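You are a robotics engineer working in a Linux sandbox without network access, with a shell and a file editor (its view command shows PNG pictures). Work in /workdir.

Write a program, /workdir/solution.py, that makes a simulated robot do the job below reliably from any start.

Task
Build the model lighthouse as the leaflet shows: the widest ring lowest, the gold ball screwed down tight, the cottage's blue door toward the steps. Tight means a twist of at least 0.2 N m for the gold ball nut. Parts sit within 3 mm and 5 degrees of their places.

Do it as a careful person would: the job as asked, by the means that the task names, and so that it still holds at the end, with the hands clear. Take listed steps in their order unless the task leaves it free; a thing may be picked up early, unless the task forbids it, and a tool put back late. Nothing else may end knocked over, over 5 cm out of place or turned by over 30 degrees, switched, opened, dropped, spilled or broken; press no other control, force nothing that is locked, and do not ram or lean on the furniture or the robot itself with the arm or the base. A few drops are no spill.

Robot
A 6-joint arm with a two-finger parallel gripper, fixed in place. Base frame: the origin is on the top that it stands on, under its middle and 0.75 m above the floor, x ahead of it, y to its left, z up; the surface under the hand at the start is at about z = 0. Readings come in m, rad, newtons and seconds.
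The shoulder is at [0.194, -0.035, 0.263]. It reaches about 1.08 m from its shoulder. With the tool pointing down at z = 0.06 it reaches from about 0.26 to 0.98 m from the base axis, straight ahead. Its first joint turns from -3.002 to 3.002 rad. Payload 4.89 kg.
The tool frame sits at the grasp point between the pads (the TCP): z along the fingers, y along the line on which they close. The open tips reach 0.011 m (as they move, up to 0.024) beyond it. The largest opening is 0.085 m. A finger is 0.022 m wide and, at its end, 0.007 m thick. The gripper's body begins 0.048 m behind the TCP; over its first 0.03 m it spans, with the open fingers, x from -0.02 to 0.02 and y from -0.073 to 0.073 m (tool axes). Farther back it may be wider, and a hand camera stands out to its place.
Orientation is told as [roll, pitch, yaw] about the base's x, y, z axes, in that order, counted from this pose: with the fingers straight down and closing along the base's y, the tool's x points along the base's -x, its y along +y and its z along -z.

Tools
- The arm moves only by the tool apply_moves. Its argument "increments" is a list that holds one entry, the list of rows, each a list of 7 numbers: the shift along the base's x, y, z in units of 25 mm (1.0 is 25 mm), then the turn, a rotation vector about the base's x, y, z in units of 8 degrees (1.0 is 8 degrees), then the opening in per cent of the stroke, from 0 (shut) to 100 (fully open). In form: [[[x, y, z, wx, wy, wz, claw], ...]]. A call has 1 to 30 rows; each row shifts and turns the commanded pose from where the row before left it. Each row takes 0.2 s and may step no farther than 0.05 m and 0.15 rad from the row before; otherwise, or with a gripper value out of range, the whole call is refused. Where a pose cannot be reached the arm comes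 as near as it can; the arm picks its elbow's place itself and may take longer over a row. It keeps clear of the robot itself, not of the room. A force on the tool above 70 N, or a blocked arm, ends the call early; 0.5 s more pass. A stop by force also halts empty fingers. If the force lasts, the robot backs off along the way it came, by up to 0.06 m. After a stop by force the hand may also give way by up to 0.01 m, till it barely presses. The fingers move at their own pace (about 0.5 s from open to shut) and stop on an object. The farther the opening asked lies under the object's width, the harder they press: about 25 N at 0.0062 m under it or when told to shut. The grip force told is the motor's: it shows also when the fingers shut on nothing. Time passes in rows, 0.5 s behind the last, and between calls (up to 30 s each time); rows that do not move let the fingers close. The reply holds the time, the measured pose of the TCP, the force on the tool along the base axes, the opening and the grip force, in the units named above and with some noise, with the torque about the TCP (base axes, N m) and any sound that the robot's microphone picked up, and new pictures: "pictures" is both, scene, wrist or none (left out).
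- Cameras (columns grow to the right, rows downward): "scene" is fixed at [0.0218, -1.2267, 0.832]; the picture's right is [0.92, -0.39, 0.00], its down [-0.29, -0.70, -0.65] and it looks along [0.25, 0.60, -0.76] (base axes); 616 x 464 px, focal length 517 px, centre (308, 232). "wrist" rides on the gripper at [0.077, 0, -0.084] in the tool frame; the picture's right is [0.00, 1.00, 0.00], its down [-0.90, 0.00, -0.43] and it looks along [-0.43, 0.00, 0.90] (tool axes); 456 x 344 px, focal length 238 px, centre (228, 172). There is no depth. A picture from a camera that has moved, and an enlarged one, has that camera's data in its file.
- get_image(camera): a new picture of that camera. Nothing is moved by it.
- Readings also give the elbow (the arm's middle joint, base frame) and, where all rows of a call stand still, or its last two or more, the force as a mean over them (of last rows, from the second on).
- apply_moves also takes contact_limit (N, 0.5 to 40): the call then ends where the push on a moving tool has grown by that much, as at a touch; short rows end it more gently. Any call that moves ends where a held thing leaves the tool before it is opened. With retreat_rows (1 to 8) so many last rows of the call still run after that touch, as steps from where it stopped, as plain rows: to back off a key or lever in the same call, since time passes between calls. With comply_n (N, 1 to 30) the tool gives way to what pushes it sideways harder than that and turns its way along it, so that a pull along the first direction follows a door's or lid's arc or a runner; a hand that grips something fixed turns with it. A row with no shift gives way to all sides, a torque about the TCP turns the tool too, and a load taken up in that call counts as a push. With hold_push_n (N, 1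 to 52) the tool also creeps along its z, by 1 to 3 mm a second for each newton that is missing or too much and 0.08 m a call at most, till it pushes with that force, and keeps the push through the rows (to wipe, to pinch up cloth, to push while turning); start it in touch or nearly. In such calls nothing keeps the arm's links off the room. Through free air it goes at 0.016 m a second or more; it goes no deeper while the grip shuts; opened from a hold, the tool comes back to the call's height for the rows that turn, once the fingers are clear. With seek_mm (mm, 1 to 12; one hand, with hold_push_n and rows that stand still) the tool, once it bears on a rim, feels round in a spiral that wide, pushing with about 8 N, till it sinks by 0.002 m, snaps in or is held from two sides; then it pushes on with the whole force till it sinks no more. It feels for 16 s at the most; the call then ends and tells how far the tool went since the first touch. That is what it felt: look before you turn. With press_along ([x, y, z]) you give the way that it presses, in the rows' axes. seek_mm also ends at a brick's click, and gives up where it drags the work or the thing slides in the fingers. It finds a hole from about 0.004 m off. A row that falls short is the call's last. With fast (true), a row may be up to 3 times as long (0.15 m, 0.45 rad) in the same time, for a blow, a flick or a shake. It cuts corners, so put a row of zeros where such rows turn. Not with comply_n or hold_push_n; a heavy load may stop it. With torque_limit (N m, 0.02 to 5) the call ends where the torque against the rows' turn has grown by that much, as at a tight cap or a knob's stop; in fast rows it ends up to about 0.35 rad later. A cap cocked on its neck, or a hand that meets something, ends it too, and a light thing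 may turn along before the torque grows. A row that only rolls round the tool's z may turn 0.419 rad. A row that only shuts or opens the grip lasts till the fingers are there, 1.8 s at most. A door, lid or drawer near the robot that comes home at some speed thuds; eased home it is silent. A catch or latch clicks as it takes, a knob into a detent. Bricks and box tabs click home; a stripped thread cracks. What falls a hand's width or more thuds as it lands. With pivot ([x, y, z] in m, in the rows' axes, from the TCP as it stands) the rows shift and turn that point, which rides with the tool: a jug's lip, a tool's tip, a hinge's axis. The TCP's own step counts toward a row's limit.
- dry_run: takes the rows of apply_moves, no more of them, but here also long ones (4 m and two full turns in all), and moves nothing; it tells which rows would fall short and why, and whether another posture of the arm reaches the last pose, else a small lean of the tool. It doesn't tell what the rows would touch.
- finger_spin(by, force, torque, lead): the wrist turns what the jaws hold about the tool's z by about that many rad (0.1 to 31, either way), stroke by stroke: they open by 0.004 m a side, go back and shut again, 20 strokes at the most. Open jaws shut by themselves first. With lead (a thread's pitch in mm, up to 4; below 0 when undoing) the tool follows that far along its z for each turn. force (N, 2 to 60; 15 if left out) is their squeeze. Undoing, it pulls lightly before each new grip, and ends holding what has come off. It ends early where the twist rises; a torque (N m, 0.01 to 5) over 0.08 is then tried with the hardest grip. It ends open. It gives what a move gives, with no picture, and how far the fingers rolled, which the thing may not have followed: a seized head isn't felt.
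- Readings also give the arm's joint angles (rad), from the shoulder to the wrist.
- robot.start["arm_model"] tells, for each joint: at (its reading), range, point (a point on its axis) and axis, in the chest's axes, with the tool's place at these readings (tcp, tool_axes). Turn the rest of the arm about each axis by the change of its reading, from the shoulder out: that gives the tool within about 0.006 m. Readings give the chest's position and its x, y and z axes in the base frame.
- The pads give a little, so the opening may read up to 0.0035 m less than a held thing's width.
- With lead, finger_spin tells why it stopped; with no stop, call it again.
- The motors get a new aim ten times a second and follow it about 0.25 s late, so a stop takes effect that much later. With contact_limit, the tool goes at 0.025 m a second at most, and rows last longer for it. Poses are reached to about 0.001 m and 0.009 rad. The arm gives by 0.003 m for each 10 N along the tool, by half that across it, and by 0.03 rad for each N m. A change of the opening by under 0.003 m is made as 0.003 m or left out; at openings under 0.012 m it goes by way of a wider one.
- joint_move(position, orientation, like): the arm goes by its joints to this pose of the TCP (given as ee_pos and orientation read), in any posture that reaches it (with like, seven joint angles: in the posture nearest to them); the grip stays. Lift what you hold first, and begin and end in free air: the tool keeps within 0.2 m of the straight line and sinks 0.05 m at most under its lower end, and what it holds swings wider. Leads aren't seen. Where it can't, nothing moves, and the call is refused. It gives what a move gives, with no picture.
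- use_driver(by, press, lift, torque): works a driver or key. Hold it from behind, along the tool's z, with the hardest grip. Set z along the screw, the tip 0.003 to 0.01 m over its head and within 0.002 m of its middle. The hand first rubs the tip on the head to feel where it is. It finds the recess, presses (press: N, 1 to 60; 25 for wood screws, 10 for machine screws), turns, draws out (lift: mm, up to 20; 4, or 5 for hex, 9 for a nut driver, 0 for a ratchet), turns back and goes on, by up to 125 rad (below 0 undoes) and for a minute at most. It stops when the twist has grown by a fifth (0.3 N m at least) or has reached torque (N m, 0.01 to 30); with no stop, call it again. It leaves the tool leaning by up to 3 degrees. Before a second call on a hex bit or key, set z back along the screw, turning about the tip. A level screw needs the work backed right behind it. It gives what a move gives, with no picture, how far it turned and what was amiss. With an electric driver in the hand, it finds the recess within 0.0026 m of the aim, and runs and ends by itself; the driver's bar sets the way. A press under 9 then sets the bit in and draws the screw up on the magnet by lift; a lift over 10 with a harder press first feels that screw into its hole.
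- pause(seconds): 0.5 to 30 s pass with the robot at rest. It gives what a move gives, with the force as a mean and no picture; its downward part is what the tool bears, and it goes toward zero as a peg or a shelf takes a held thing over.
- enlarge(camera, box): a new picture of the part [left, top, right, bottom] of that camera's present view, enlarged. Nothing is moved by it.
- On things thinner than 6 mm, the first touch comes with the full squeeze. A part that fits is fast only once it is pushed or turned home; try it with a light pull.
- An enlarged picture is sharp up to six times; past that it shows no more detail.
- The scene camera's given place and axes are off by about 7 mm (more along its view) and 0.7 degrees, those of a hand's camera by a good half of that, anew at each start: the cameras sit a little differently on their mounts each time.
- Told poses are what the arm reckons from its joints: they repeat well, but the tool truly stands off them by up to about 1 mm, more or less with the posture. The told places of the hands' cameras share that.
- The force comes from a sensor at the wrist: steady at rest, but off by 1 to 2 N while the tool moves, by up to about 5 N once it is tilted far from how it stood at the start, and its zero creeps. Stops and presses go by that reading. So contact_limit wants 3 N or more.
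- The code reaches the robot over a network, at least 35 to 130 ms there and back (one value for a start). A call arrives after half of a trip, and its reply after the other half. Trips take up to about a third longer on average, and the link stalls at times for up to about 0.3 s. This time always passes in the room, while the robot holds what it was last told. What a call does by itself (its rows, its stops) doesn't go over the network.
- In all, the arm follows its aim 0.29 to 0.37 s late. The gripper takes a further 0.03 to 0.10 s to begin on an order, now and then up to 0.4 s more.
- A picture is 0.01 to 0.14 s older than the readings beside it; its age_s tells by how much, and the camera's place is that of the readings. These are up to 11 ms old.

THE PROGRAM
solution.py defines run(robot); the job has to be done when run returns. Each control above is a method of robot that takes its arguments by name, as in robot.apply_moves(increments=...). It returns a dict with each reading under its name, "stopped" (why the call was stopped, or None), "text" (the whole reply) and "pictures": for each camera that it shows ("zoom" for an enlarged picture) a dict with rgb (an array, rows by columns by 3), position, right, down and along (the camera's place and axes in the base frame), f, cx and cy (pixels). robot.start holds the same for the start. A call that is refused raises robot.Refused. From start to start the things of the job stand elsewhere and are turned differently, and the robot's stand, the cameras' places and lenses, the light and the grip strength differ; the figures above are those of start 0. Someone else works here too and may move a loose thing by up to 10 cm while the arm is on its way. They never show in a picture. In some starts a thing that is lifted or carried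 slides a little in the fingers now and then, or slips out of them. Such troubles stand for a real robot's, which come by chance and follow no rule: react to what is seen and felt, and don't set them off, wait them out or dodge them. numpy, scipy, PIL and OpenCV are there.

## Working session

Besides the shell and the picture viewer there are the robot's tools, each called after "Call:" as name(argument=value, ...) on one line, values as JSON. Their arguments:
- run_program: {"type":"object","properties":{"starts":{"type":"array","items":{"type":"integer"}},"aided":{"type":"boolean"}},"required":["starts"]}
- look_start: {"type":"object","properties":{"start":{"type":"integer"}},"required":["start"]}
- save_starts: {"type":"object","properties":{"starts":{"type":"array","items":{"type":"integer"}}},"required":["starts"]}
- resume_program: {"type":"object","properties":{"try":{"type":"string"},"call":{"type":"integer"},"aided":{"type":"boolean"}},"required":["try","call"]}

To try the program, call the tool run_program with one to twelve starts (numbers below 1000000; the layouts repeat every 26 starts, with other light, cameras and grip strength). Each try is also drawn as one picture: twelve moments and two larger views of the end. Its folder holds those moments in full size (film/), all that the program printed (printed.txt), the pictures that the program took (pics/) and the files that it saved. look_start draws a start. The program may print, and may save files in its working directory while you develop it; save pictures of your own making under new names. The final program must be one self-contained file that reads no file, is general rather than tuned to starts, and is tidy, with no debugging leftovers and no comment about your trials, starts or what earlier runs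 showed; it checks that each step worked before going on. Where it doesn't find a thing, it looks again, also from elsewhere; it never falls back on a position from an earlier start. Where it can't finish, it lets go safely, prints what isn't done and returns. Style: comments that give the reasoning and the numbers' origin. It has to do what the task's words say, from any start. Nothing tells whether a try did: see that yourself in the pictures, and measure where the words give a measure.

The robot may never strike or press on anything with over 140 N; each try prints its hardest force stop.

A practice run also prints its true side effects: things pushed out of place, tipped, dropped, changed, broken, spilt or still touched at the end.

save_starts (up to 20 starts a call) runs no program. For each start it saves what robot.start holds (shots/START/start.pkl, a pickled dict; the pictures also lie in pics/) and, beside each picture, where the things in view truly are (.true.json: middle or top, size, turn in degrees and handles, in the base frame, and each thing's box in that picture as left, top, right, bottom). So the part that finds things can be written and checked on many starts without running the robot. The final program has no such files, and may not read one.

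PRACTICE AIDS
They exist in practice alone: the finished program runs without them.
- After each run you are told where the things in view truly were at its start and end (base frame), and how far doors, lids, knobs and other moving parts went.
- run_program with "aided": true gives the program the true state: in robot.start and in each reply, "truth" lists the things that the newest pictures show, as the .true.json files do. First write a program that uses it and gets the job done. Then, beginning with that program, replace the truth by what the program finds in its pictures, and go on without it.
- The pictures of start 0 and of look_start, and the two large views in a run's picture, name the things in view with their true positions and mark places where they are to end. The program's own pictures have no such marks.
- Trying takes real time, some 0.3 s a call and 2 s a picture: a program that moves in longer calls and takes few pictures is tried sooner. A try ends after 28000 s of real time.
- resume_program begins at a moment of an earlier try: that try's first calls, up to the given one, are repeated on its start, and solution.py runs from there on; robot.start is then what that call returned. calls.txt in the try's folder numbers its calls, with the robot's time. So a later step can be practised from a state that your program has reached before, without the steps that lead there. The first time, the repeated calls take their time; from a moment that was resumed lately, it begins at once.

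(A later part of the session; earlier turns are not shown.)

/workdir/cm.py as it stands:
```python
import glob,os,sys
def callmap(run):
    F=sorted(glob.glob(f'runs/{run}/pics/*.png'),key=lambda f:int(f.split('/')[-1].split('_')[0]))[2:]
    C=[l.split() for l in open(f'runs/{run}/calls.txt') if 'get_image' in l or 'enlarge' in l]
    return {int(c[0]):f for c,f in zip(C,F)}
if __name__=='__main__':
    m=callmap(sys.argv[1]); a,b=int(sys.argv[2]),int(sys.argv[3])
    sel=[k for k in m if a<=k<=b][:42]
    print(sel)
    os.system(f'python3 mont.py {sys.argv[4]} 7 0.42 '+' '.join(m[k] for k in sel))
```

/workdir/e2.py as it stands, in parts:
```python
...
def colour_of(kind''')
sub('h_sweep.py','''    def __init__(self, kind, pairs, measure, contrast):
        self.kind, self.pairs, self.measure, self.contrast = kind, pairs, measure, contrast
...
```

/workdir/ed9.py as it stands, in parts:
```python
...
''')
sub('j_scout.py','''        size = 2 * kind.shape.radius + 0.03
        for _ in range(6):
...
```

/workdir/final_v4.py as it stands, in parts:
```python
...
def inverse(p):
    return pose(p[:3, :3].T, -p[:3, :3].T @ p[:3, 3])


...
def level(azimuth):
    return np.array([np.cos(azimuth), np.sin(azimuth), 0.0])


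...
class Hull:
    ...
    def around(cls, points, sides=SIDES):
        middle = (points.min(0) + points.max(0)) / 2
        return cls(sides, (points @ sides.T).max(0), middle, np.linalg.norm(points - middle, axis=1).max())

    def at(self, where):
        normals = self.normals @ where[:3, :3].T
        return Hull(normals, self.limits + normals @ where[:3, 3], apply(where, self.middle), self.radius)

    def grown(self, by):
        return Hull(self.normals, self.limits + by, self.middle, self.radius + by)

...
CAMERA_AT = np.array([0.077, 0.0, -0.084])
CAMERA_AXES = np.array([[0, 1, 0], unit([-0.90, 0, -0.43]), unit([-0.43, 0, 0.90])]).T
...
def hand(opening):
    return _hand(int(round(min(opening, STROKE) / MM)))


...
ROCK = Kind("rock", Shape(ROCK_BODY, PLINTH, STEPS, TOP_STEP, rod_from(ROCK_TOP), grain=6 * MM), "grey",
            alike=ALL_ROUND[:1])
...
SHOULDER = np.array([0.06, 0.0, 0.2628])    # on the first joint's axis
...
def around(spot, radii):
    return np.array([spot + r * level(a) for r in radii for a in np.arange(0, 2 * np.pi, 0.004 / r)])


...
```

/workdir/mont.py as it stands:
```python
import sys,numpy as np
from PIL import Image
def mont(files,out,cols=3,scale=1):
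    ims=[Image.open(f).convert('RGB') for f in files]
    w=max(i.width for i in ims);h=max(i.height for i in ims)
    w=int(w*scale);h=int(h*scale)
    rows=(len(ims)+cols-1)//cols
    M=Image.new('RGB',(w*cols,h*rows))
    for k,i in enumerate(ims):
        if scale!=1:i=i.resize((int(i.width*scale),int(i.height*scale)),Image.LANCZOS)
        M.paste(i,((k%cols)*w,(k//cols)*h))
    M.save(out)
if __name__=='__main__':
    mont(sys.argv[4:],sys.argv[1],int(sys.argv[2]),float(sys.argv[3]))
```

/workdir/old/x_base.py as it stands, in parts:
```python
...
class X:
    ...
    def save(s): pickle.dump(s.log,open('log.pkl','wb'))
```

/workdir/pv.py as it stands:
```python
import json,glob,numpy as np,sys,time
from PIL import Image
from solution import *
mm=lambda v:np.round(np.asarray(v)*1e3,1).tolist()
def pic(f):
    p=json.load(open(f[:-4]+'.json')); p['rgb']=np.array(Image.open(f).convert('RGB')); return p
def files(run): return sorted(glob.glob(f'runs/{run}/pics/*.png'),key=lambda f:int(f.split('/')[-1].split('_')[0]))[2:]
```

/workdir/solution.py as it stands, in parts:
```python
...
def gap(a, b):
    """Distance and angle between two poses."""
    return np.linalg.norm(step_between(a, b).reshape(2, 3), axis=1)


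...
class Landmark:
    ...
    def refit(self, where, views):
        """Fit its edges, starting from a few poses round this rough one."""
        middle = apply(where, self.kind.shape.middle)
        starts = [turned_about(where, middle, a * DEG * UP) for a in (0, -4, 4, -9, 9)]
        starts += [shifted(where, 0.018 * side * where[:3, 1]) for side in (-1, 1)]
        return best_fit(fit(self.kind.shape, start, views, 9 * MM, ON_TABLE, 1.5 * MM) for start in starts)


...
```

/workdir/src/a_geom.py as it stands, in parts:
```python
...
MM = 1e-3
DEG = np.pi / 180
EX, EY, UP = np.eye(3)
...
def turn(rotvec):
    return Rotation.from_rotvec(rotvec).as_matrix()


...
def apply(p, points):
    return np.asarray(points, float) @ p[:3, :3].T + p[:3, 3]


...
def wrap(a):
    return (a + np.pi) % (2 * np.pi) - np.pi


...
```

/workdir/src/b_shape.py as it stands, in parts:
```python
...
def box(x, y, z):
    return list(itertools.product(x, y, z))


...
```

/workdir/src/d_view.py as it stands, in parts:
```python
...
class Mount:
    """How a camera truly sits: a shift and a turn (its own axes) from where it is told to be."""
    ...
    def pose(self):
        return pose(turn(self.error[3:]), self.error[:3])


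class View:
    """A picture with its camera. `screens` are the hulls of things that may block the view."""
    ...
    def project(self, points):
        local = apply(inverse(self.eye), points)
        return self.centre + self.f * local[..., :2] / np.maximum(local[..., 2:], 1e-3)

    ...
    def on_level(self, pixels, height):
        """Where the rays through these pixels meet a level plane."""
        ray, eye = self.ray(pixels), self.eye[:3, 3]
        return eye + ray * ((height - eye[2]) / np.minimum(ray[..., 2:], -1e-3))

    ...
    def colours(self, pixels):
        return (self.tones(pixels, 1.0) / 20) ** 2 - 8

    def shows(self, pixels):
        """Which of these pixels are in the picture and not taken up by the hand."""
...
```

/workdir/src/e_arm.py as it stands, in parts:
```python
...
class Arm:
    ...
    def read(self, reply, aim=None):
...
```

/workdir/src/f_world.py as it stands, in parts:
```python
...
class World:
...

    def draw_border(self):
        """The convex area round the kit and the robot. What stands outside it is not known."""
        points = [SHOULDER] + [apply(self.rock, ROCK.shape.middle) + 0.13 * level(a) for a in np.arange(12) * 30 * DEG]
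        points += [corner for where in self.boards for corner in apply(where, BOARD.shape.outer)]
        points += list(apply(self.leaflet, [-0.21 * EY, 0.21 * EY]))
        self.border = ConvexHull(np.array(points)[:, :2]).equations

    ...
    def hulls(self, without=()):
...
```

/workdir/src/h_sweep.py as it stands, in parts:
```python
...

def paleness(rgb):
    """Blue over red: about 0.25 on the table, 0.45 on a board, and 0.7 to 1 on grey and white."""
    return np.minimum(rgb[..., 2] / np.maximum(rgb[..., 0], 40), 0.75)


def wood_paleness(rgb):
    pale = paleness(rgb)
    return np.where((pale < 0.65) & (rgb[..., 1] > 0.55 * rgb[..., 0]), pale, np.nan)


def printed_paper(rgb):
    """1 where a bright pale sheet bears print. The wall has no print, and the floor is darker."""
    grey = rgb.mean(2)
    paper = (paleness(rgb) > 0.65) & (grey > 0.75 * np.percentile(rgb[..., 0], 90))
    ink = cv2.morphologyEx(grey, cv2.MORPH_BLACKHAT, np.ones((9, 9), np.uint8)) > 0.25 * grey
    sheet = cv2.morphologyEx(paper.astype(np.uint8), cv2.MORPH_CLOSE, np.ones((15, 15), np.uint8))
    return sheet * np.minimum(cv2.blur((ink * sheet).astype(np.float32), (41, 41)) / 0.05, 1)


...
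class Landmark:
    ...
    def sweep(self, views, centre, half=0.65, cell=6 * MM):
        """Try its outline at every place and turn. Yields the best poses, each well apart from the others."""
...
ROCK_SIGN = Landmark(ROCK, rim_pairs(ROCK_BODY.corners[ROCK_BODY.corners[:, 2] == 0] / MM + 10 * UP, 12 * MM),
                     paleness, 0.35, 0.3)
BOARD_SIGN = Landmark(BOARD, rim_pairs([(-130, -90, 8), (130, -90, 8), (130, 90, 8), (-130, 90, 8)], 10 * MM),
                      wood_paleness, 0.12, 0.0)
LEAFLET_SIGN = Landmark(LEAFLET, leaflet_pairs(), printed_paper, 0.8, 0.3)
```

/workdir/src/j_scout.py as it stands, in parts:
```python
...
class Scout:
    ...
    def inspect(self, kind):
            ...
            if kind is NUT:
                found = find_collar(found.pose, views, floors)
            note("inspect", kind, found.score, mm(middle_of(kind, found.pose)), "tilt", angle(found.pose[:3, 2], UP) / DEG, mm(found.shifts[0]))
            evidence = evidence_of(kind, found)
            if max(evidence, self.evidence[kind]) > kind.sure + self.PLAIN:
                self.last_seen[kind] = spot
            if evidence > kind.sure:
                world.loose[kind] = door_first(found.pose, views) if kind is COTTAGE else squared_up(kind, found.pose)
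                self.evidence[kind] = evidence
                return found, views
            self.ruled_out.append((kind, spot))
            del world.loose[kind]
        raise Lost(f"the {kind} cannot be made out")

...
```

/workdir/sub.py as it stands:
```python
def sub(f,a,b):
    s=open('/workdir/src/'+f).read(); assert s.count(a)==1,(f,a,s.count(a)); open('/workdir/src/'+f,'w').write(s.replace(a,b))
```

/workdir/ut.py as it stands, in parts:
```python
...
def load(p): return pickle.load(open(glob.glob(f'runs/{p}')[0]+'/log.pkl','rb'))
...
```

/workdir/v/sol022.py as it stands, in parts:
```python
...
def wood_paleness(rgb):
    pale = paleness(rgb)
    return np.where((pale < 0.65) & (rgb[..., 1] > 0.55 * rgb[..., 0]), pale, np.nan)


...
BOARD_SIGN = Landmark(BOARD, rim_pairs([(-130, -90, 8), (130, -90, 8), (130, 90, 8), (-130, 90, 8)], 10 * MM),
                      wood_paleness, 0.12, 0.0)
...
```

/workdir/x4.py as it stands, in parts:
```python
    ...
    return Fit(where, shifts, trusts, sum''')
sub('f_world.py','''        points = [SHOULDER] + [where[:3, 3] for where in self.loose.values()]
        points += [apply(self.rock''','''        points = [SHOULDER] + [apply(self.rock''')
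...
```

```bash
cd /workdir && cat > y15.py <<'E'
exec(open('pv.py').read())
import sys,pickle
from cm import callmap
def sweep2(self, views, centre, half=0.65, cell=6 * MM):
    margin = int(np.linalg.norm(self.pairs[..., :2], axis=-1).max() / cell) + 2
    count = 2 * int(half / cell) + 1
    steps = (np.arange(count + 2 * margin) - margin - count // 2) * cell
    grid = np.stack(np.broadcast_arrays(centre[0] + steps[:, None], centre[1] + steps, 0), -1)
    images = [self.measure(view.rgb).astype(np.float32) / self.contrast for view in views]
    @functools.lru_cache(None)
    def layer(height):
        total, number = 0, 0
        for view, image in zip(views, images):
            pixels = view.project(grid + height * UP).astype(np.float32)
            value = cv2.remap(image, pixels, None, cv2.INTER_LINEAR)
            seen = view.shows(pixels) & ~np.isnan(value)
            total, number = total + np.where(seen, value, 0), number + seen
        return (np.where(number > 0, total, np.nan) / np.maximum(number, 1)).astype(np.float32)
    def under(point):
        i, j = np.round(point[:2] / cell).astype(int) + margin
        return layer(round(point[2], 2))[i:i + count, j:j + count]
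    turns = np.arange(0, 360 // len(self.kind.alike), 4) * DEG
    S=[];N=[]
    for a in turns:
        d=np.array([np.clip(under(i)-under(o),-1,1) for i,o in self.pairs @ turn(a * UP).T])
        S.append(np.nansum(d,0)); N.append((~np.isnan(d)).sum(0))
    S=np.array(S);N=np.array(N)
    out={}
    for floor in (1.0,0.75,0.6):
        scores=S/np.maximum(N,floor*len(self.pairs)); L=[]
        for _ in range(4):
            k, i, j = np.unravel_index(scores.argmax(), scores.shape)
            L.append((float(scores.max()),grid[i + margin, j + margin][:2],turns[k]/DEG,N[k,i,j]/len(self.pairs)))
            apart = np.abs(wrap((turns - turns[k]) * len(self.kind.alike))) > 45 * DEG
            scores[~apart, max(i - 10, 0):i + 11, max(j - 10, 0):j + 11] = 0
        out[floor]=L
    return out
runs=sorted(r.split('/')[1] for p in ('031','038','039','040') for r in glob.glob(f'runs/{p}_*'))
res={}
for run in runs[int(sys.argv[1])::2]:
    M=callmap(run); K=sorted(M); m=Mount()
    sc=View(pic(f'runs/{run}/pics/000_scene.png'),Mount()); mid=sc.on_level(sc.centre,0)
    V=[View(pic(M[k]),m) for k in K[:4]]
    res[run]=sweep2(BOARD_SIGN,V,mid)
    print(run[-4:],' | '.join(' '.join('%.2f'%c[0] for c in L) for L in res[run].values()),[(mm(c[1]),round(c[2]),round(c[3],2)) for c in res[run][0.6][:2]] if res[run][1.0][1][0]<0.7 else '',flush=True)
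pickle.dump(res,open(f'v/y15_{sys.argv[1]}.pkl','wb'))
E
export OMP_NUM_THREADS=1; (timeout 550 python3 y15.py 0 > v/y15_0.txt 2>&1 &  timeout 550 python3 y15.py 1 > v/y15_1.txt 2>&1; wait); sort v/y15_?.txt
```

```text
1000 0.91 0.71 0.50 0.48 | 1.00 0.94 0.61 0.61 | 1.00 1.00 0.72 0.71 
1001 0.88 0.85 0.53 0.52 | 1.00 0.98 0.64 0.61 | 1.00 0.98 0.78 0.69 
1002 0.94 0.82 0.52 0.52 | 1.00 1.00 0.62 0.61 | 1.00 1.00 0.76 0.73 
1003 0.99 0.76 0.50 0.46 | 1.00 1.00 0.62 0.56 | 1.00 1.00 0.69 0.67 
1004 0.91 0.87 0.50 0.48 | 0.96 0.96 0.63 0.62 | 0.96 0.96 0.79 0.74 
1005 1.00 0.77 0.57 0.54 | 1.00 1.00 0.62 0.61 | 1.00 1.00 0.72 0.70 
1006 0.92 0.70 0.54 0.44 | 1.00 0.93 0.58 0.56 | 1.00 1.00 0.65 0.64 
1007 0.85 0.85 0.53 0.50 | 1.00 1.00 0.65 0.57 | 1.00 1.00 0.71 0.69 
1008 0.79 0.79 0.51 0.48 | 1.00 0.92 0.67 0.60 | 1.00 0.92 0.72 0.70 
1009 0.88 0.84 0.52 0.52 | 1.00 0.99 0.69 0.62 | 1.00 0.99 0.80 0.71 
1010 0.91 0.82 0.52 0.50 | 1.00 1.00 0.67 0.65 | 1.00 1.00 0.82 0.81 
1011 0.88 0.79 0.52 0.51 | 1.00 1.00 0.61 0.58 | 1.00 1.00 0.73 0.67 
1012 0.88 0.82 0.51 0.49 | 1.00 0.98 0.54 0.54 | 1.00 0.98 0.67 0.65 
1013 1.00 0.72 0.65 0.52 | 1.00 0.96 0.87 0.70 | 1.00 1.00 0.89 0.87 
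1014 0.98 0.85 0.55 0.54 | 1.00 0.98 0.66 0.63 | 1.00 0.98 0.78 0.77 
1015 0.90 0.75 0.51 0.50 | 1.00 0.98 0.64 0.62 | 1.00 1.00 0.80 0.74 
1016 0.90 0.85 0.51 0.49 | 1.00 1.00 0.67 0.65 | 1.00 1.00 0.77 0.74 
1017 0.94 0.73 0.53 0.51 | 1.00 0.97 0.66 0.62 | 1.00 1.00 0.71 0.69 
1018 0.94 0.78 0.51 0.50 | 1.00 1.00 0.59 0.55 | 1.00 1.00 0.64 0.64 
1019 0.91 0.71 0.52 0.46 | 1.00 0.94 0.59 0.56 | 1.00 1.00 0.74 0.63 
1020 0.94 0.91 0.58 0.54 | 1.00 1.00 0.73 0.62 | 1.00 1.00 0.91 0.71 
1021 0.97 0.82 0.56 0.56 | 1.00 1.00 0.74 0.66 | 1.00 1.00 0.79 0.75 
1022 0.96 0.78 0.53 0.49 | 0.99 0.98 0.71 0.65 | 0.99 0.98 0.82 0.79 
1023 0.94 0.82 0.56 0.52 | 1.00 0.99 0.69 0.66 | 1.00 0.99 0.86 0.74 
1024 0.87 0.66 0.50 0.49 | 1.00 0.88 0.65 0.63 | 1.00 1.00 0.78 0.73 [([292.2, -290.1], 0, np.float64(0.65)), ([298.2, -866.1], 0, np.float64(0.85))]
1025 0.83 0.75 0.53 0.48 | 1.00 0.99 0.64 0.59 | 1.00 1.00 0.74 0.65 
1026 0.94 0.77 0.52 0.47 | 1.00 0.99 0.59 0.58 | 1.00 1.00 0.71 0.65 
1027 0.90 0.87 0.57 0.53 | 1.00 0.91 0.76 0.65 | 1.00 0.91 0.84 0.79 
1028 0.94 0.82 0.53 0.52 | 1.00 1.00 0.65 0.59 | 1.00 1.00 0.74 0.72 
1029 0.97 0.70 0.52 0.52 | 1.00 0.93 0.61 0.59 | 1.00 1.00 0.65 0.62 [([293.3, -879.1], 0, np.float64(0.97)), ([293.3, -327.1], 0, np.float64(0.62))]
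1030 0.92 0.88 0.53 0.50 | 1.00 0.99 0.63 0.61 | 1.00 0.99 0.72 0.71 
1031 0.97 0.83 0.58 0.53 | 0.99 0.98 0.71 0.70 | 0.99 0.98 0.87 0.83 
1032 0.91 0.68 0.52 0.49 | 1.00 0.90 0.66 0.58 | 1.00 1.00 0.76 0.71 [([429.6, -19.2], 44, np.float64(0.65)), ([831.6, -439.2], 44, np.float64(0.85))]
1033 0.85 0.83 0.53 0.51 | 1.00 1.00 0.67 0.60 | 1.00 1.00 0.84 0.75 
1034 0.82 0.71 0.49 0.48 | 0.98 0.94 0.56 0.54 | 1.00 1.00 0.68 0.64 
1035 0.88 0.87 0.55 0.53 | 1.00 1.00 0.58 0.58 | 1.00 1.00 0.71 0.71 
1036 0.93 0.76 0.50 0.49 | 1.00 1.00 0.69 0.61 | 1.00 1.00 0.84 0.77 
1037 0.91 0.73 0.54 0.50 | 1.00 0.97 0.61 0.59 | 1.00 1.00 0.71 0.68 
1038 0.85 0.85 0.48 0.46 | 1.00 0.99 0.64 0.59 | 1.00 0.99 0.74 0.68 
1039 0.88 0.53 0.51 0.45 | 1.00 0.71 0.60 0.59 | 1.00 0.88 0.78 0.74 [([303.9, -835.2], 4, np.float64(0.74)), ([273.9, -277.2], 0, np.float64(0.53))]
1040 0.94 0.79 0.56 0.48 | 1.00 0.97 0.62 0.59 | 1.00 0.97 0.72 0.68 
1041 0.88 0.76 0.57 0.55 | 1.00 0.96 0.63 0.62 | 1.00 0.96 0.79 0.71 
1042 0.88 0.85 0.58 0.55 | 1.00 1.00 0.76 0.73 | 1.00 1.00 0.84 0.76 
1043 0.91 0.74 0.52 0.51 | 1.00 0.98 0.59 0.58 | 1.00 1.00 0.72 0.65 
1044 0.96 0.79 0.54 0.48 | 1.00 0.99 0.62 0.60 | 1.00 0.99 0.76 0.72 
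1045 0.91 0.79 0.52 0.45 | 1.00 1.00 0.61 0.59 | 1.00 1.00 0.74 0.69 
1046 0.96 0.84 0.57 0.55 | 1.00 1.00 0.62 0.61 | 1.00 1.00 0.74 0.74 
1047 0.90 0.82 0.55 0.50 | 1.00 1.00 0.65 0.58 | 1.00 1.00 0.81 0.72 
```

```bash
cd /workdir && cat > y16.py <<'E'
exec(open('pv.py').read())
from cm import callmap
rows=[]
for run in ('040_start1039','038_start1013','039_start1024'):
    M=callmap(run); K=sorted(M); m=Mount(); row=[]
    for k in K[:4]:
        v=View(pic(M[k]),m); w=wood_paleness(v.rgb)
        g=np.clip(np.nan_to_num(w)/0.6*255,0,255).astype(np.uint8); im=np.dstack([g]*3); im[np.isnan(w)]=(255,0,255); row.append(im)
    rows.append(np.hstack(row))
Image.fromarray(np.vstack(rows)).save('v/m.png')
E
python3 y16.py
```

```text
(no output)
```

View /workdir/v/m.png

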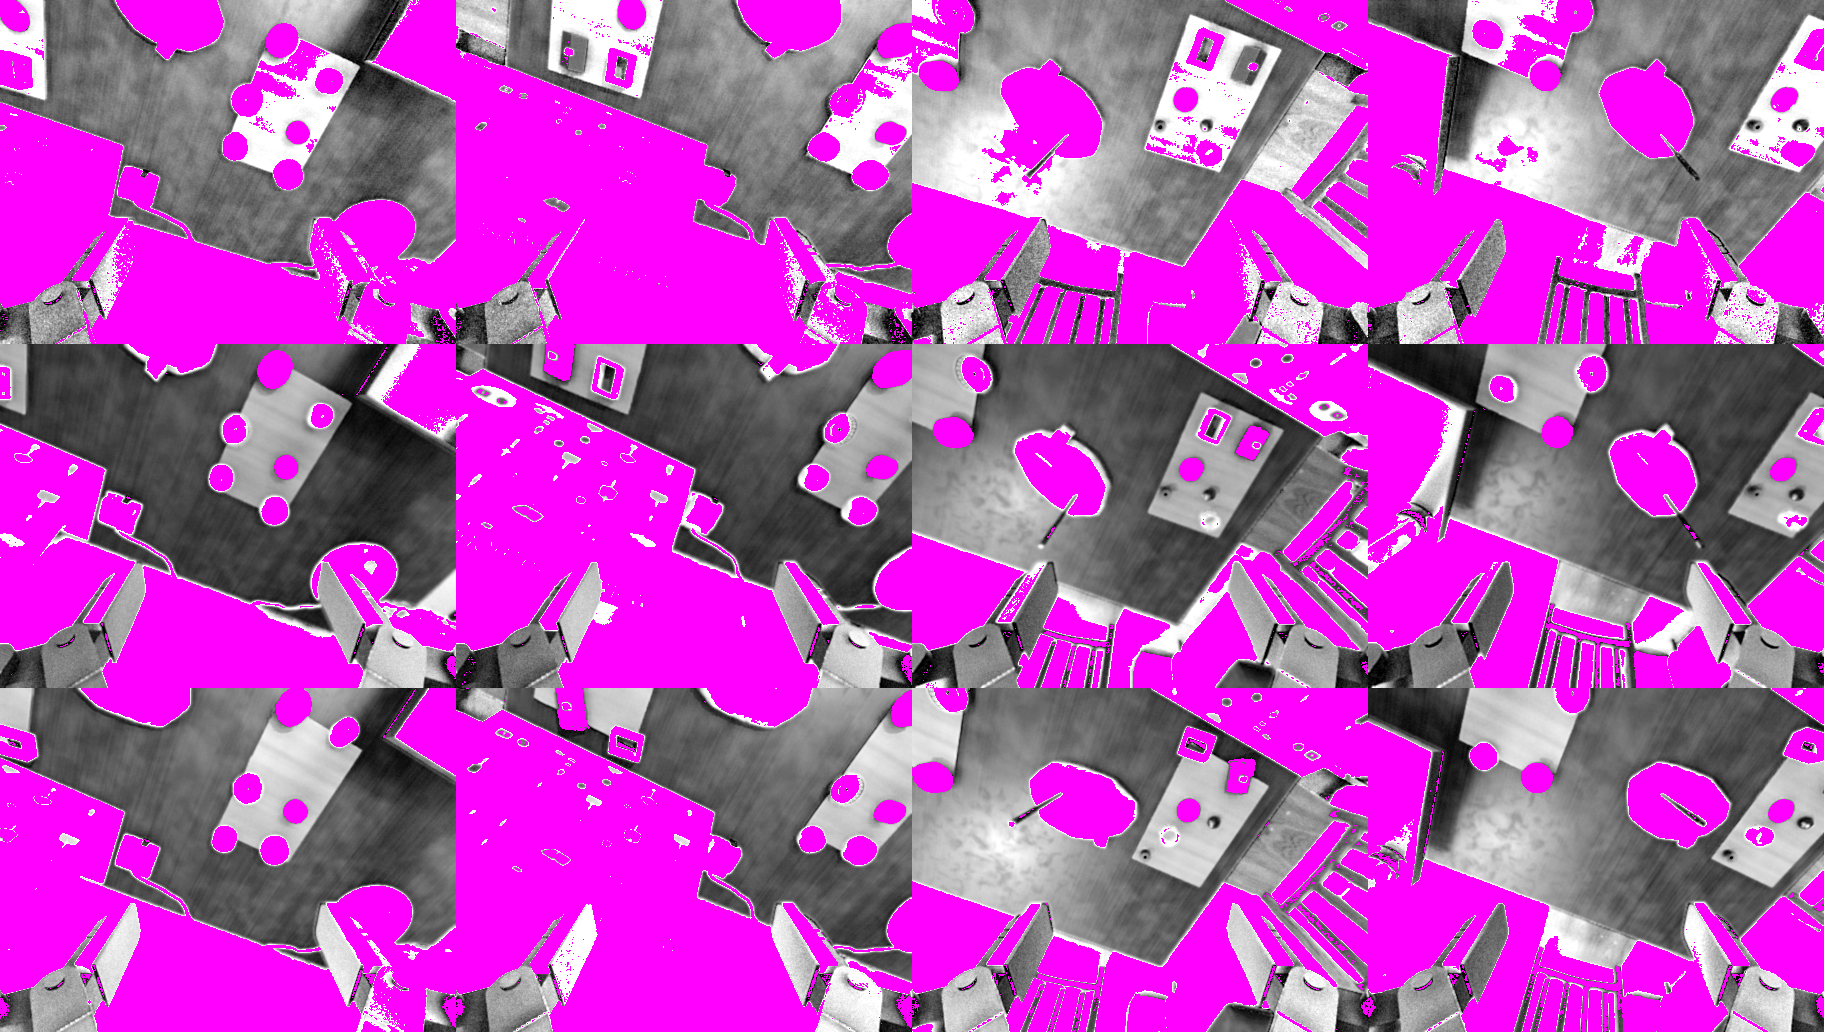

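```bash
cd /workdir && grep -n "def grey_of" -A14 src/*.py | cut -c1-170; sed -n 1,75p src/d_view.py; cat > y17.py <<'E'
exec(open('pv.py').read())
import pickle
from cm import callmap
res={**pickle.load(open('v/y15_0.pkl','rb')),**pickle.load(open('v/y15_1.pkl','rb'))}
out=[]
for run in sorted(res):
    M=callmap(run); K=sorted(M); m=Mount(); V=[View(pic(M[k]),m) for k in K[:4]]
    rgb=np.concatenate([v.rgb.reshape(-1,3) for v in V]).astype(float)
    br=rgb[:,2]/np.maximum(rgb[:,0],40); bright=rgb.max(1)>80
    B=[]
    for s,p,a,n in res[run][1.0][:2]:
        pts=apply(pose(turn(a*DEG*UP),np.r_[p,0]),np.array(box(np.linspace(-.11,.11,12),np.linspace(-.07,.07,8),(0.008,))))
        for v in V:
            px=v.project(pts); px=px[v.shows(px)]
            if len(px): B.append(v.colours(px))
    B=np.concatenate(B); bb=np.median(B[:,2]/np.maximum(B[:,0],40)); bg=np.median(B[:,1]/np.maximum(B[:,0],40))
    blue=rgb[:,2]; w=rgb[blue>np.percentile(blue,90)]; white=np.median(w/w[:,:1].clip(1),0)
    t=rgb[bright&(br<0.5*white[2])]; tb=np.median(t[:,2]/t[:,0]); tg=np.median(t[:,1]/t[:,0])
    out.append((white[2],white[1],bb,tb,bb/white[2],tb/white[2],bg,tg,tg/white[1]))
    if run[-4:] in('1039','1013','1024'): print(run[-4:],np.round(out[-1],2))
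out=np.array(out); print('white b/r g/r, board, table, board/w, table/w, board g, table g, table g/w')
for q in (0,5,50,95,100): print(q,np.round(np.percentile(out,q,axis=0),2))
E
OMP_NUM_THREADS=1 python3 y17.py
```

```text
src/h_tell.py:15:def grey_of(rock, views):
src/h_tell.py-16-    """The colour of the rock's top, relative to its red: the camera's colour cast."""
src/h_tell.py-17-    points = apply(rock, np.array(box(np.linspace(10, 60, 6), np.linspace(-45, 25, 8), (ROCK_TOP,))) * MM)
src/h_tell.py-18-    colour = np.median(np.vstack([view.colours(view.project(points)) for view in views]), axis=0)
src/h_tell.py-19-    return colour / colour[0]
src/h_tell.py-20-
src/h_tell.py-21-
src/h_tell.py-22-def has_colour(name, colours, view, grey):
src/h_tell.py-23-    r, g, b = np.moveaxis(colours / grey, -1, 0) + 1
src/h_tell.py-24-    measures = (g / r, b / r, r / np.median(view.rgb[::4, ::4, 0]))
src/h_tell.py-25-    return np.all([(low <= value) & (value <= high) for value, (low, high) in zip(measures, COLOURS[name])], axis=0)
src/h_tell.py-26-
src/h_tell.py-27-
src/h_tell.py-28-def around(spot, radii):
src/h_tell.py-29-    return np.array([spot + r * level(a) for r in radii for a in np.arange(0, 2 * np.pi, 0.004 / r)])


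# ----------------------------------------------------------------------------
# Pictures, and fitting a shape's edges to them
# ----------------------------------------------------------------------------

class Mount:
    """How a camera truly sits: a shift and a turn (its own axes) from where it is told to be."""

    def __init__(self):
        self.error = np.zeros(6)

    def pose(self):
        return pose(turn(self.error[3:]), self.error[:3])


class View:
    """A picture with its camera. `screens` are the hulls of things that may block the view."""

    def __init__(self, picture, mount, screens=()):
        self.mount, self.screens = mount, list(screens)
        self.rgb = np.asarray(picture["rgb"], np.float32)
        # Edges are sought on a square-root scale, on which dark ones count as much as bright ones.
        self.tone = 20 * np.sqrt(self.rgb + 8)
        self.f = picture["f"]
        self.centre = np.array([picture["cx"], picture["cy"]]) - 0.5    # pixel k spans k to k + 1
        self.size = np.array(self.rgb.shape[1::-1])
        left, _, right = np.linalg.svd(np.c_[picture["right"], picture["down"], picture["along"]])
        self.told = pose(left @ right, picture["position"])
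        self._blurred, self._open = {}, None

    @property
    def eye(self):
        return self.told @ self.mount.pose()

    def project(self, points):
        local = apply(inverse(self.eye), points)
        return self.centre + self.f * local[..., :2] / np.maximum(local[..., 2:], 1e-3)

    def frames(self, pixels, margin=0):
        return ((pixels >= margin) & (pixels <= self.size - 1 - margin)).all(-1)

    def ray(self, pixels):
        flat = (np.asarray(pixels, float) - self.centre) / self.f
        return np.concatenate([flat, np.ones_like(flat[..., :1])], -1) @ self.eye[:3, :3].T

    def on_level(self, pixels, height):
        """Where the rays through these pixels meet a level plane."""
        ray, eye = self.ray(pixels), self.eye[:3, 3]
        return eye + ray * ((height - eye[2]) / np.minimum(ray[..., 2:], -1e-3))

    def scale(self, point):
        """Pixels to the metre at that point."""
        return self.f / max(apply(inverse(self.eye), point)[2], 0.02)

    def tones(self, pixels, sigma):
        sigma = round(2 * sigma) / 2
        if sigma not in self._blurred:
            self._blurred[sigma] = cv2.GaussianBlur(self.tone, (0, 0), sigma)
        flat = np.asarray(pixels, np.float32).reshape(-1, pixels.shape[-2], 2)
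        out = cv2.remap(self._blurred[sigma], flat, None, cv2.INTER_LINEAR, borderMode=cv2.BORDER_REPLICATE)
        return out.reshape(pixels.shape[:-1] + (3,))

    def colours(self, pixels):
        return (self.tones(pixels, 1.0) / 20) ** 2 - 8

    def shows(self, pixels):
        """Which of these pixels are in the picture and not taken up by the hand."""
        if self._open is None:
            every = np.stack(np.meshgrid(*[np.arange(0, n, 4) for n in self.size]), -1)
            near = self.eye[:3, 3] + 0.15 * unit(self.ray(every))
            self._open = ~self.blocked(near.reshape(-1, 3)).reshape(every.shape[:2])
            self._open = cv2.erode(self._open.astype(np.uint8), np.ones((5, 5), np.uint8)) > 0
        cells = np.clip(pixels / 4 + 0.5, 0, np.array(self._open.shape[::-1]) - 1).astype(int)
        return self.frames(pixels) & self._open[cells[..., 1], cells[..., 0]]
1013 [0.78 0.92 0.41 0.17 0.52 0.21 0.75 0.62 0.67]
1024 [0.88 0.95 0.49 0.22 0.55 0.25 0.78 0.64 0.67]
1039 [1.12 1.12 0.62 0.29 0.55 0.26 0.92 0.75 0.67]
white b/r g/r, board, table, board/w, table/w, board g, table g, table g/w
0 [0.77 0.9  0.39 0.16 0.49 0.2  0.72 0.6  0.64]
5 [0.79 0.91 0.4  0.16 0.49 0.21 0.74 0.61 0.66]
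50 [0.87 0.95 0.48 0.21 0.55 0.24 0.78 0.64 0.67]
95 [1.01 1.05 0.59 0.3  0.59 0.3  0.87 0.71 0.68]
100 [1.12 1.12 0.62 0.31 0.61 0.33 0.92 0.75 0.7 ]
```

```bash
cd /workdir && python3 - <<'E'
from sub import sub
sub('h_sweep.py','''def paleness(rgb):
    """Blue over red: about 0.25 on the table, 0.45 on a board, and 0.7 to 1 on grey and white."""
    return np.minimum(rgb[..., 2] / np.maximum(rgb[..., 0], 40), 0.75)
''','''def white_of(views):
    """The camera's colour cast, relative to red. The tenth of a room with most blue in it is paper and wall."""
    rgb = np.vstack([view.rgb.reshape(-1, 3) for view in views])
    colour = np.median(rgb[rgb[:, 2] >= np.percentile(rgb[:, 2], 90)], axis=0)
    return colour / colour[0]


def paleness(rgb):
    """Blue over red, without the cast: about 0.25 on the table, 0.55 on a board, and 0.85 or more on grey."""
    return np.minimum(rgb[..., 2] / np.maximum(rgb[..., 0], 40), 0.85)
''')
sub('h_sweep.py','(pale < 0.65) & (rgb[..., 1] > 0.55 * rgb[..., 0])','(pale < 0.75) & (rgb[..., 1] > 0.58 * rgb[..., 0])')
sub('h_sweep.py','paper = (paleness(rgb) > 0.65)','paper = (paleness(rgb) > 0.75)')
sub('h_sweep.py','''        images = [self.measure(view.rgb).astype(np.float32) / self.contrast for view in views]
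''','''        white = white_of(views)
        images = [self.measure(view.rgb / white).astype(np.float32) / self.contrast for view in views]
''')
sub('h_sweep.py','paleness, 0.35, 0.3)','paleness, 0.4, 0.3)')
sub('h_sweep.py','wood_paleness, 0.12, 0.0)','wood_paleness, 0.14, 0.0)')
sub('f_world.py','''    def draw_border(self):
        """The convex area round the kit and the robot. What stands outside it is not known."""
        points = [SHOULDER] + [apply(self.rock, ROCK.shape.middle) + 0.13 * level(a) for a in np.arange(12) * 30 * DEG]
''','''    def draw_border(self, *spots):
        """The convex area round the kit, the robot and these spots. What stands outside it is not known."""
        points = [SHOULDER, *spots]
        points += [apply(self.rock, ROCK.shape.middle) + 0.13 * level(a) for a in np.arange(12) * 30 * DEG]
''')
sub('j_scout.py','''                self.evidence[kind] = evidence
                return found, views
''','''                self.evidence[kind] = evidence
                if len(world.boards) < 2:       # the part stands in for a board that was not made out
                    world.draw_border(*around(spot, [kind.shape.radius]))
                return found, views
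''')
E
python3 final.py; cat > y18.py <<'E'
exec(open('pv.py').read())
import sys,pickle
from cm import callmap
import final_v4 as old
runs=sorted(r.split('/')[1] for p in ('031','038','039','040') for r in glob.glob(f'runs/{p}_*'))
for run in runs[int(sys.argv[1])::2]:
    M=callmap(run); K=sorted(M); m=Mount()
    sc=View(pic(f'runs/{run}/pics/000_scene.png'),Mount()); mid=sc.on_level(sc.centre,0)
    V=[View(pic(M[k]),m) for k in K[:4]]
    for v in V:
        tool=v.told@inverse(pose(CAMERA_AXES,CAMERA_AT)); v.screens=[h.at(tool).grown(0.7*MM) for h in hand(0.085).hulls[:-2]]
    s=run[-4:]
    for new,o in ((BOARD_SIGN,old.BOARD_SIGN),(ROCK_SIGN,old.ROCK_SIGN),(LEAFLET_SIGN,old.LEAFLET_SIGN)):
        a=list(itertools.islice(new.sweep(V,mid),3)); b=list(itertools.islice(o.sweep(V,mid),3))
        s+=' | '+' '.join('%.2f'%c[0] for c in a)+' was '+' '.join('%.2f'%c[0] for c in b[:2])+' d%3.0f'%(1e3*min(np.linalg.norm(a[0][1][:3,3]-c[1][:3,3]) for c in b[:2]))
    print(s,flush=True)
E
export OMP_NUM_THREADS=1; (timeout 560 python3 y18.py 0 > v/y18_0.txt 2>&1 &  timeout 560 python3 y18.py 1 > v/y18_1.txt 2>&1; wait); sort v/y18_?.txt
```

```text
unused in edges {'eye'}
unused in skin {'step'}
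unused attrs set()
unused globals [] []
2411 lines; long: []
1000 | 0.91 0.71 0.50 was 0.91 0.71 d  0 | 0.98 0.96 0.60 was 0.98 0.96 d  0 | 0.92 0.69 0.60 was 0.93 0.68 d  0
1001 | 0.87 0.86 0.51 was 0.88 0.85 d  0 | 0.97 0.96 0.62 was 0.95 0.95 d  0 | 0.80 0.62 0.58 was 0.80 0.63 d  0
1002 | 0.91 0.82 0.52 was 0.94 0.82 d  0 | 0.96 0.96 0.63 was 0.98 0.96 d  0 | 0.80 0.71 0.60 was 0.80 0.69 d  0
1003 | 0.97 0.77 0.50 was 0.99 0.76 d  6 | 0.97 0.96 0.65 was 0.96 0.95 d  0 | 0.79 0.69 0.55 was 0.80 0.67 d  0
1004 | 0.91 0.87 0.48 was 0.91 0.87 d  0 | 1.00 0.99 0.64 was 1.00 0.99 d  0 | 0.85 0.69 0.62 was 0.88 0.67 d  0
1005 | 0.99 0.77 0.57 was 1.00 0.77 d  0 | 0.97 0.96 0.64 was 0.97 0.96 d  0 | 0.73 0.68 0.58 was 0.72 0.67 d 18
1006 | 0.92 0.72 0.53 was 0.92 0.70 d  0 | 0.94 0.90 0.64 was 0.91 0.85 d  0 | 0.70 0.62 0.57 was 0.70 0.63 d  0
1007 | 0.85 0.83 0.53 was 0.85 0.85 d  0 | 0.94 0.92 0.62 was 0.94 0.92 d  0 | 0.91 0.72 0.60 was 0.91 0.68 d  0
1008 | 0.83 0.78 0.50 was 0.79 0.79 d  0 | 1.00 0.99 0.65 was 1.00 0.99 d  0 | 0.78 0.63 0.58 was 0.82 0.62 d  0
1009 | 0.88 0.85 0.52 was 0.88 0.84 d  6 | 1.00 0.97 0.65 was 1.00 0.99 d  0 | 0.72 0.69 0.58 was 0.76 0.61 d 13
1010 | 0.91 0.82 0.52 was 0.91 0.82 d  0 | 0.99 0.95 0.61 was 0.99 0.96 d  0 | 0.82 0.65 0.57 was 0.91 0.63 d  0
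1011 | 0.83 0.79 0.52 was 0.83 0.79 d  0 | 0.98 0.95 0.65 was 0.99 0.95 d  0 | 0.77 0.59 0.51 was 0.80 0.58 d 12
1012 | 0.87 0.81 0.51 was 0.88 0.82 d  0 | 0.95 0.95 0.62 was 0.96 0.96 d  0 | 0.80 0.62 0.54 was 0.81 0.61 d  0
1013 | 1.00 0.69 0.51 was 1.00 0.72 d  0 | 0.98 0.96 0.66 was 0.99 0.97 d  0 | 0.78 0.68 0.60 was 0.81 0.64 d  0
1014 | 0.98 0.85 0.55 was 0.98 0.85 d  0 | 0.93 0.89 0.64 was 0.94 0.90 d  0 | 0.84 0.71 0.63 was 0.85 0.71 d  0
1015 | 0.90 0.74 0.51 was 0.90 0.75 d  0 | 0.96 0.96 0.65 was 0.96 0.96 d  8 | 0.68 0.64 0.55 was 0.69 0.64 d 13
1016 | 0.87 0.85 0.49 was 0.90 0.85 d  0 | 0.99 0.96 0.65 was 0.99 0.97 d  0 | 0.83 0.68 0.60 was 0.83 0.66 d  8
1017 | 0.94 0.73 0.50 was 0.94 0.73 d  0 | 0.95 0.95 0.66 was 0.95 0.95 d  6 | 0.76 0.69 0.60 was 0.77 0.68 d  0
1018 | 0.97 0.78 0.49 was 0.94 0.78 d  0 | 0.97 0.94 0.64 was 0.96 0.94 d  0 | 0.74 0.71 0.60 was 0.74 0.72 d  6
1019 | 0.91 0.76 0.52 was 0.91 0.71 d  0 | 0.96 0.96 0.64 was 0.95 0.95 d  0 | 0.76 0.64 0.61 was 0.76 0.64 d  0
1020 | 0.91 0.91 0.51 was 0.91 0.91 d  0 | 0.99 0.97 0.66 was 1.00 0.98 d  0 | 0.84 0.61 0.57 was 0.87 0.58 d  8
1021 | 0.97 0.79 0.57 was 0.97 0.82 d  0 | 0.99 0.97 0.70 was 1.00 0.97 d  0 | 0.83 0.70 0.56 was 0.84 0.69 d  0
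1022 | 0.94 0.78 0.52 was 0.94 0.78 d  0 | 0.96 0.94 0.76 was 0.96 0.96 d  0 | 0.66 0.62 0.56 was 0.72 0.62 d 12
1023 | 0.93 0.82 0.51 was 0.94 0.82 d 13 | 0.97 0.96 0.67 was 0.97 0.96 d  0 | 0.65 0.62 0.59 was 0.67 0.65 d 13
1024 | 0.86 0.66 0.50 was 0.87 0.66 d  0 | 0.98 0.97 0.62 was 0.98 0.97 d  6 | 0.79 0.63 0.62 was 0.76 0.64 d  0
1025 | 0.88 0.74 0.51 was 0.83 0.75 d  0 | 1.00 0.97 0.64 was 0.99 0.96 d  0 | 0.78 0.63 0.59 was 0.76 0.64 d  8
1026 | 0.94 0.77 0.52 was 0.94 0.77 d  0 | 0.99 0.97 0.62 was 0.99 0.98 d  0 | 0.89 0.68 0.59 was 0.92 0.67 d  0
1027 | 0.87 0.85 0.53 was 0.90 0.87 d  0 | 0.99 0.98 0.65 was 0.99 0.98 d  0 | 0.79 0.65 0.59 was 0.83 0.64 d  0
1028 | 0.95 0.82 0.54 was 0.94 0.82 d  6 | 1.00 0.95 0.67 was 0.99 0.95 d  0 | 0.85 0.62 0.61 was 0.85 0.62 d  0
1029 | 0.97 0.77 0.50 was 0.97 0.70 d  0 | 0.93 0.92 0.66 was 0.91 0.87 d  0 | 0.74 0.67 0.64 was 0.74 0.67 d  0
1030 | 0.94 0.85 0.50 was 0.94 0.88 d  0 | 0.96 0.96 0.65 was 0.97 0.97 d  0 | 0.94 0.70 0.59 was 0.95 0.70 d  0
1031 | 0.99 0.84 0.53 was 0.97 0.83 d  6 | 0.96 0.90 0.66 was 0.96 0.91 d  0 | 0.80 0.67 0.64 was 0.80 0.62 d  0
1032 | 0.89 0.68 0.51 was 0.91 0.68 d  6 | 0.96 0.95 0.62 was 0.96 0.95 d  6 | 0.79 0.63 0.58 was 0.79 0.65 d 13
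1033 | 0.85 0.83 0.53 was 0.85 0.83 d  0 | 0.97 0.96 0.65 was 0.97 0.97 d  0 | 0.79 0.72 0.61 was 0.81 0.70 d 12
1034 | 0.81 0.74 0.47 was 0.82 0.71 d  0 | 0.98 0.96 0.59 was 0.95 0.94 d  6 | 0.86 0.64 0.61 was 0.86 0.66 d  0
1035 | 0.88 0.86 0.53 was 0.88 0.87 d  0 | 0.97 0.97 0.64 was 0.96 0.96 d  0 | 0.85 0.68 0.59 was 0.85 0.68 d  0
1036 | 0.88 0.79 0.52 was 0.93 0.76 d 12 | 0.96 0.95 0.67 was 0.96 0.93 d  8 | 0.81 0.63 0.59 was 0.81 0.61 d  0
1037 | 0.91 0.72 0.53 was 0.91 0.73 d 13 | 0.96 0.95 0.63 was 0.96 0.95 d  0 | 0.69 0.62 0.60 was 0.69 0.62 d  0
1038 | 0.85 0.85 0.47 was 0.85 0.85 d  6 | 0.99 0.98 0.63 was 0.99 0.98 d  0 | 0.86 0.72 0.63 was 0.88 0.66 d 18
1039 | 1.00 0.68 0.51 was 0.88 0.53 d  0 | 0.95 0.95 0.63 was 0.87 0.87 d  0 | 0.81 0.70 0.62 was 0.81 0.71 d  0
1040 | 0.88 0.79 0.52 was 0.88 0.79 d  0 | 0.96 0.96 0.66 was 0.96 0.95 d  0 | 0.86 0.66 0.63 was 0.86 0.64 d  0
1041 | 0.91 0.76 0.57 was 0.88 0.76 d  0 | 0.98 0.96 0.66 was 0.98 0.96 d  0 | 0.85 0.65 0.63 was 0.88 0.65 d  6
1042 | 0.88 0.85 0.49 was 0.88 0.85 d  0 | 1.00 0.99 0.72 was 1.00 0.99 d  6 | 0.69 0.67 0.55 was 0.76 0.67 d 13
1043 | 0.91 0.74 0.53 was 0.91 0.74 d  0 | 0.96 0.95 0.65 was 0.96 0.96 d  0 | 0.76 0.69 0.58 was 0.78 0.67 d  0
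1044 | 0.96 0.79 0.54 was 0.96 0.79 d  0 | 0.97 0.97 0.65 was 0.97 0.97 d  6 | 0.82 0.71 0.59 was 0.86 0.69 d  6
1045 | 0.91 0.79 0.53 was 0.91 0.79 d  0 | 0.99 0.97 0.63 was 0.99 0.97 d  0 | 0.76 0.65 0.63 was 0.79 0.65 d  8
1046 | 0.96 0.82 0.54 was 0.96 0.84 d  0 | 1.00 0.99 0.65 was 1.00 0.99 d  0 | 0.72 0.65 0.58 was 0.73 0.64 d  8
1047 | 0.90 0.82 0.55 was 0.90 0.82 d  0 | 0.97 0.96 0.67 was 0.97 0.96 d  0 | 0.75 0.69 0.60 was 0.75 0.66 d  8
```

```bash
cd /workdir && cat > y19.py <<'E'
exec(open('pv.py').read())
import sys,pickle
from cm import callmap
import solution
def paper_at(limit):
    def f(rgb):
        grey = rgb.mean(2)
        paper = (paleness(rgb) > limit) & (grey > 0.75 * np.percentile(rgb[..., 0], 90))
        ink = cv2.morphologyEx(grey, cv2.MORPH_BLACKHAT, np.ones((9, 9), np.uint8)) > 0.25 * grey
        sheet = cv2.morphologyEx(paper.astype(np.uint8), cv2.MORPH_CLOSE, np.ones((15, 15), np.uint8))
        return sheet * np.minimum(cv2.blur((ink * sheet).astype(np.float32), (41, 41)) / 0.05, 1)
    return f
runs=sorted(r.split('/')[1] for p in ('031','038','039','040') for r in glob.glob(f'runs/{p}_*'))
for run in runs[int(sys.argv[1])::2]:
    M=callmap(run); K=sorted(M); m=Mount()
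    sc=View(pic(f'runs/{run}/pics/000_scene.png'),Mount()); mid=sc.on_level(sc.centre,0)
    V=[View(pic(M[k]),m) for k in K[:4]]
    for v in V:
        tool=v.told@inverse(pose(CAMERA_AXES,CAMERA_AT)); v.screens=[h.at(tool).grown(0.7*MM) for h in hand(0.085).hulls[:-2]]
    s=run[-4:]
    for limit in (0.75,0.82):
        LEAFLET_SIGN.measure=paper_at(limit)
        a=list(itertools.islice(LEAFLET_SIGN.sweep(V,mid),3))
        if limit==0.75: s+=' %.2f |'%a[0][0]; continue
        F=[LEAFLET_SIGN.refit(w,V) for _,w in a]
        s+=' '.join(' %.2f>%.2f(%3.0f,%3.0f)'%(c[0],f.score,1e3*gap(f.pose,F[0].pose)[0],gap(f.pose,F[0].pose)[1]/DEG) for c,f in zip(a,F))
    print(s,flush=True)
E
export OMP_NUM_THREADS=1; (timeout 570 python3 y19.py 0 > v/y19_0.txt 2>&1 &  timeout 570 python3 y19.py 1 > v/y19_1.txt 2>&1; wait); sort v/y19_?.txt
```

```text
1000 0.92 | 0.92>0.64(  0,  0)  0.69>0.52( 30,  0)  0.60>0.27( 64,  5)
1001 0.80 | 0.80>0.63(  0,  0)  0.62>0.47( 89,  0)  0.58>0.39(333, 76)
1002 0.80 | 0.80>0.64(  0,  0)  0.71>0.43( 84,  1)  0.60>0.32(312, 76)
1003 0.79 | 0.79>0.62(  0,  0)  0.69>0.43( 91,  0)  0.58>0.59(761,179)
1004 0.85 | 0.85>0.57(  0,  0)  0.69>0.43( 80,  0)  0.62>0.29(300, 76)
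1005 0.73 | 0.73>0.59(  0,  0)  0.68>0.38( 71,  0)  0.58>0.26(288, 79)
1006 0.70 | 0.71>0.47(  0,  0)  0.59>0.63( 38,  0)  0.53>0.35(115,  0)
1007 0.91 | 0.91>0.69(  0,  0)  0.72>0.48( 76,  0)  0.60>0.27( 69,  4)
1008 0.78 | 0.78>0.54(  0,  0)  0.63>0.38( 87,  0)  0.58>0.33(332, 78)
1009 0.72 | 0.72>0.70(  0,  0)  0.69>0.45( 76,  0)  0.58>0.20(291, 80)
1010 0.82 | 0.82>0.63(  0,  0)  0.65>0.36( 91,  3)  0.57>0.16(380, 94)
1011 0.77 | 0.77>0.38(  0,  0)  0.58>0.26( 49,  2)  0.51>0.18(277,104)
1012 0.80 | 0.80>0.61(  0,  0)  0.62>0.41( 79,  0)  0.54>0.36(322, 79)
1013 0.78 | 0.78>0.65(  0,  0)  0.68>0.48( 36,  0)  0.60>0.22(305, 80)
1014 0.84 | 0.84>0.59(  0,  0)  0.71>0.46( 80,  0)  0.63>0.32(336, 77)
1015 0.68 | 0.68>0.61(  0,  0)  0.64>0.45( 49,  0)  0.55>0.33(614,  2)
1016 0.83 | 0.83>0.63(  0,  0)  0.68>0.48( 80,  0)  0.60>0.24(321, 72)
1017 0.76 | 0.76>0.59(  0,  0)  0.69>0.35( 76,  0)  0.60>0.27(309, 78)
1018 0.74 | 0.74>0.34(  0,  0)  0.71>0.59( 62,  0)  0.60>0.24(262, 81)
1019 0.76 | 0.76>0.69(  0,  0)  0.64>0.46( 88,  0)  0.61>0.28(298, 78)
1020 0.84 | 0.84>0.57(  0,  0)  0.61>0.32( 39,  0)  0.57>0.16(263,102)
1021 0.83 | 0.83>0.61(  0,  0)  0.70>0.30( 79,  3)  0.58>0.27(301, 74)
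1022 0.66 | 0.66>0.39(  0,  0)  0.62>0.49(250,107)  0.56>0.30(198,105)
1023 0.65 | 0.65>0.62(  0,  0)  0.62>0.37( 79,  0)  0.61>0.35(322, 79)
1024 0.79 | 0.80>0.52(  0,  0)  0.63>0.37( 85,  0)  0.62>0.28(311, 73)
1025 0.78 | 0.77>0.56(  0,  0)  0.63>0.37( 79,  1)  0.59>0.30(305, 82)
1026 0.89 | 0.89>0.59(  0,  0)  0.68>0.45( 31,  0)  0.59>0.35( 94,  6)
1027 0.79 | 0.79>0.66(  0,  0)  0.65>0.30( 90,  3)  0.59>0.23(330, 77)
1028 0.85 | 0.85>0.55(  0,  0)  0.62>0.35( 72,  0)  0.61>0.44( 46,  0)
1029 0.74 | 0.74>0.51(  0,  0)  0.69>0.24(286,103)  0.64>0.29( 88,  0)
1030 0.94 | 0.94>0.69(  0,  0)  0.70>0.40( 63,  0)  0.59>0.34( 92,  0)
1031 0.80 | 0.80>0.40(  0,  0)  0.67>0.24( 36,  2)  0.64>0.19(308, 80)
1032 0.79 | 0.79>0.58(  0,  0)  0.63>0.26( 94,  6)  0.58>0.23(328, 77)
1033 0.79 | 0.79>0.61(  0,  0)  0.72>0.33( 92,  3)  0.61>0.24(299, 77)
1034 0.86 | 0.86>0.60(  0,  0)  0.64>0.40( 79,  0)  0.61>0.29(311, 75)
1035 0.85 | 0.85>0.64(  0,  0)  0.66>0.44( 87,  0)  0.60>0.23(341, 73)
1036 0.81 | 0.81>0.69(  0,  0)  0.59>0.28(333, 76)  0.59>0.14( 96, 23)
1037 0.69 | 0.69>0.64(  0,  0)  0.62>0.44( 57,  0)  0.60>0.22(328, 78)
1038 0.86 | 0.86>0.72(  0,  0)  0.72>0.33(728,169)  0.63>0.42( 80,  0)
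1039 0.81 | 0.81>0.65(  0,  0)  0.70>0.46( 83,  0)  0.62>0.32(314, 76)
1040 0.86 | 0.86>0.72(  0,  0)  0.65>0.32( 74,  2)  0.63>0.43(293, 94)
1041 0.85 | 0.85>0.58(  0,  0)  0.65>0.31( 59,  1)  0.63>0.29(325, 78)
1042 0.69 | 0.69>0.50(  0,  0)  0.67>0.27( 87,  2)  0.54>0.62(712,180)
1043 0.76 | 0.76>0.64(  0,  0)  0.69>0.44( 71,  0)  0.58>0.23(308, 78)
1044 0.82 | 0.82>0.59(  0,  0)  0.71>0.29(104,  7)  0.59>0.31(766,165)
1045 0.76 | 0.76>0.71(  0,  0)  0.65>0.30( 76,  2)  0.63>0.27(288, 82)
1046 0.72 | 0.73>0.65(  0,  0)  0.67>0.37( 62,  0)  0.58>0.24(331, 78)
1047 0.75 | 0.75>0.62(  0,  0)  0.69>0.47( 77,  1)  0.60>0.33(297, 82)
```

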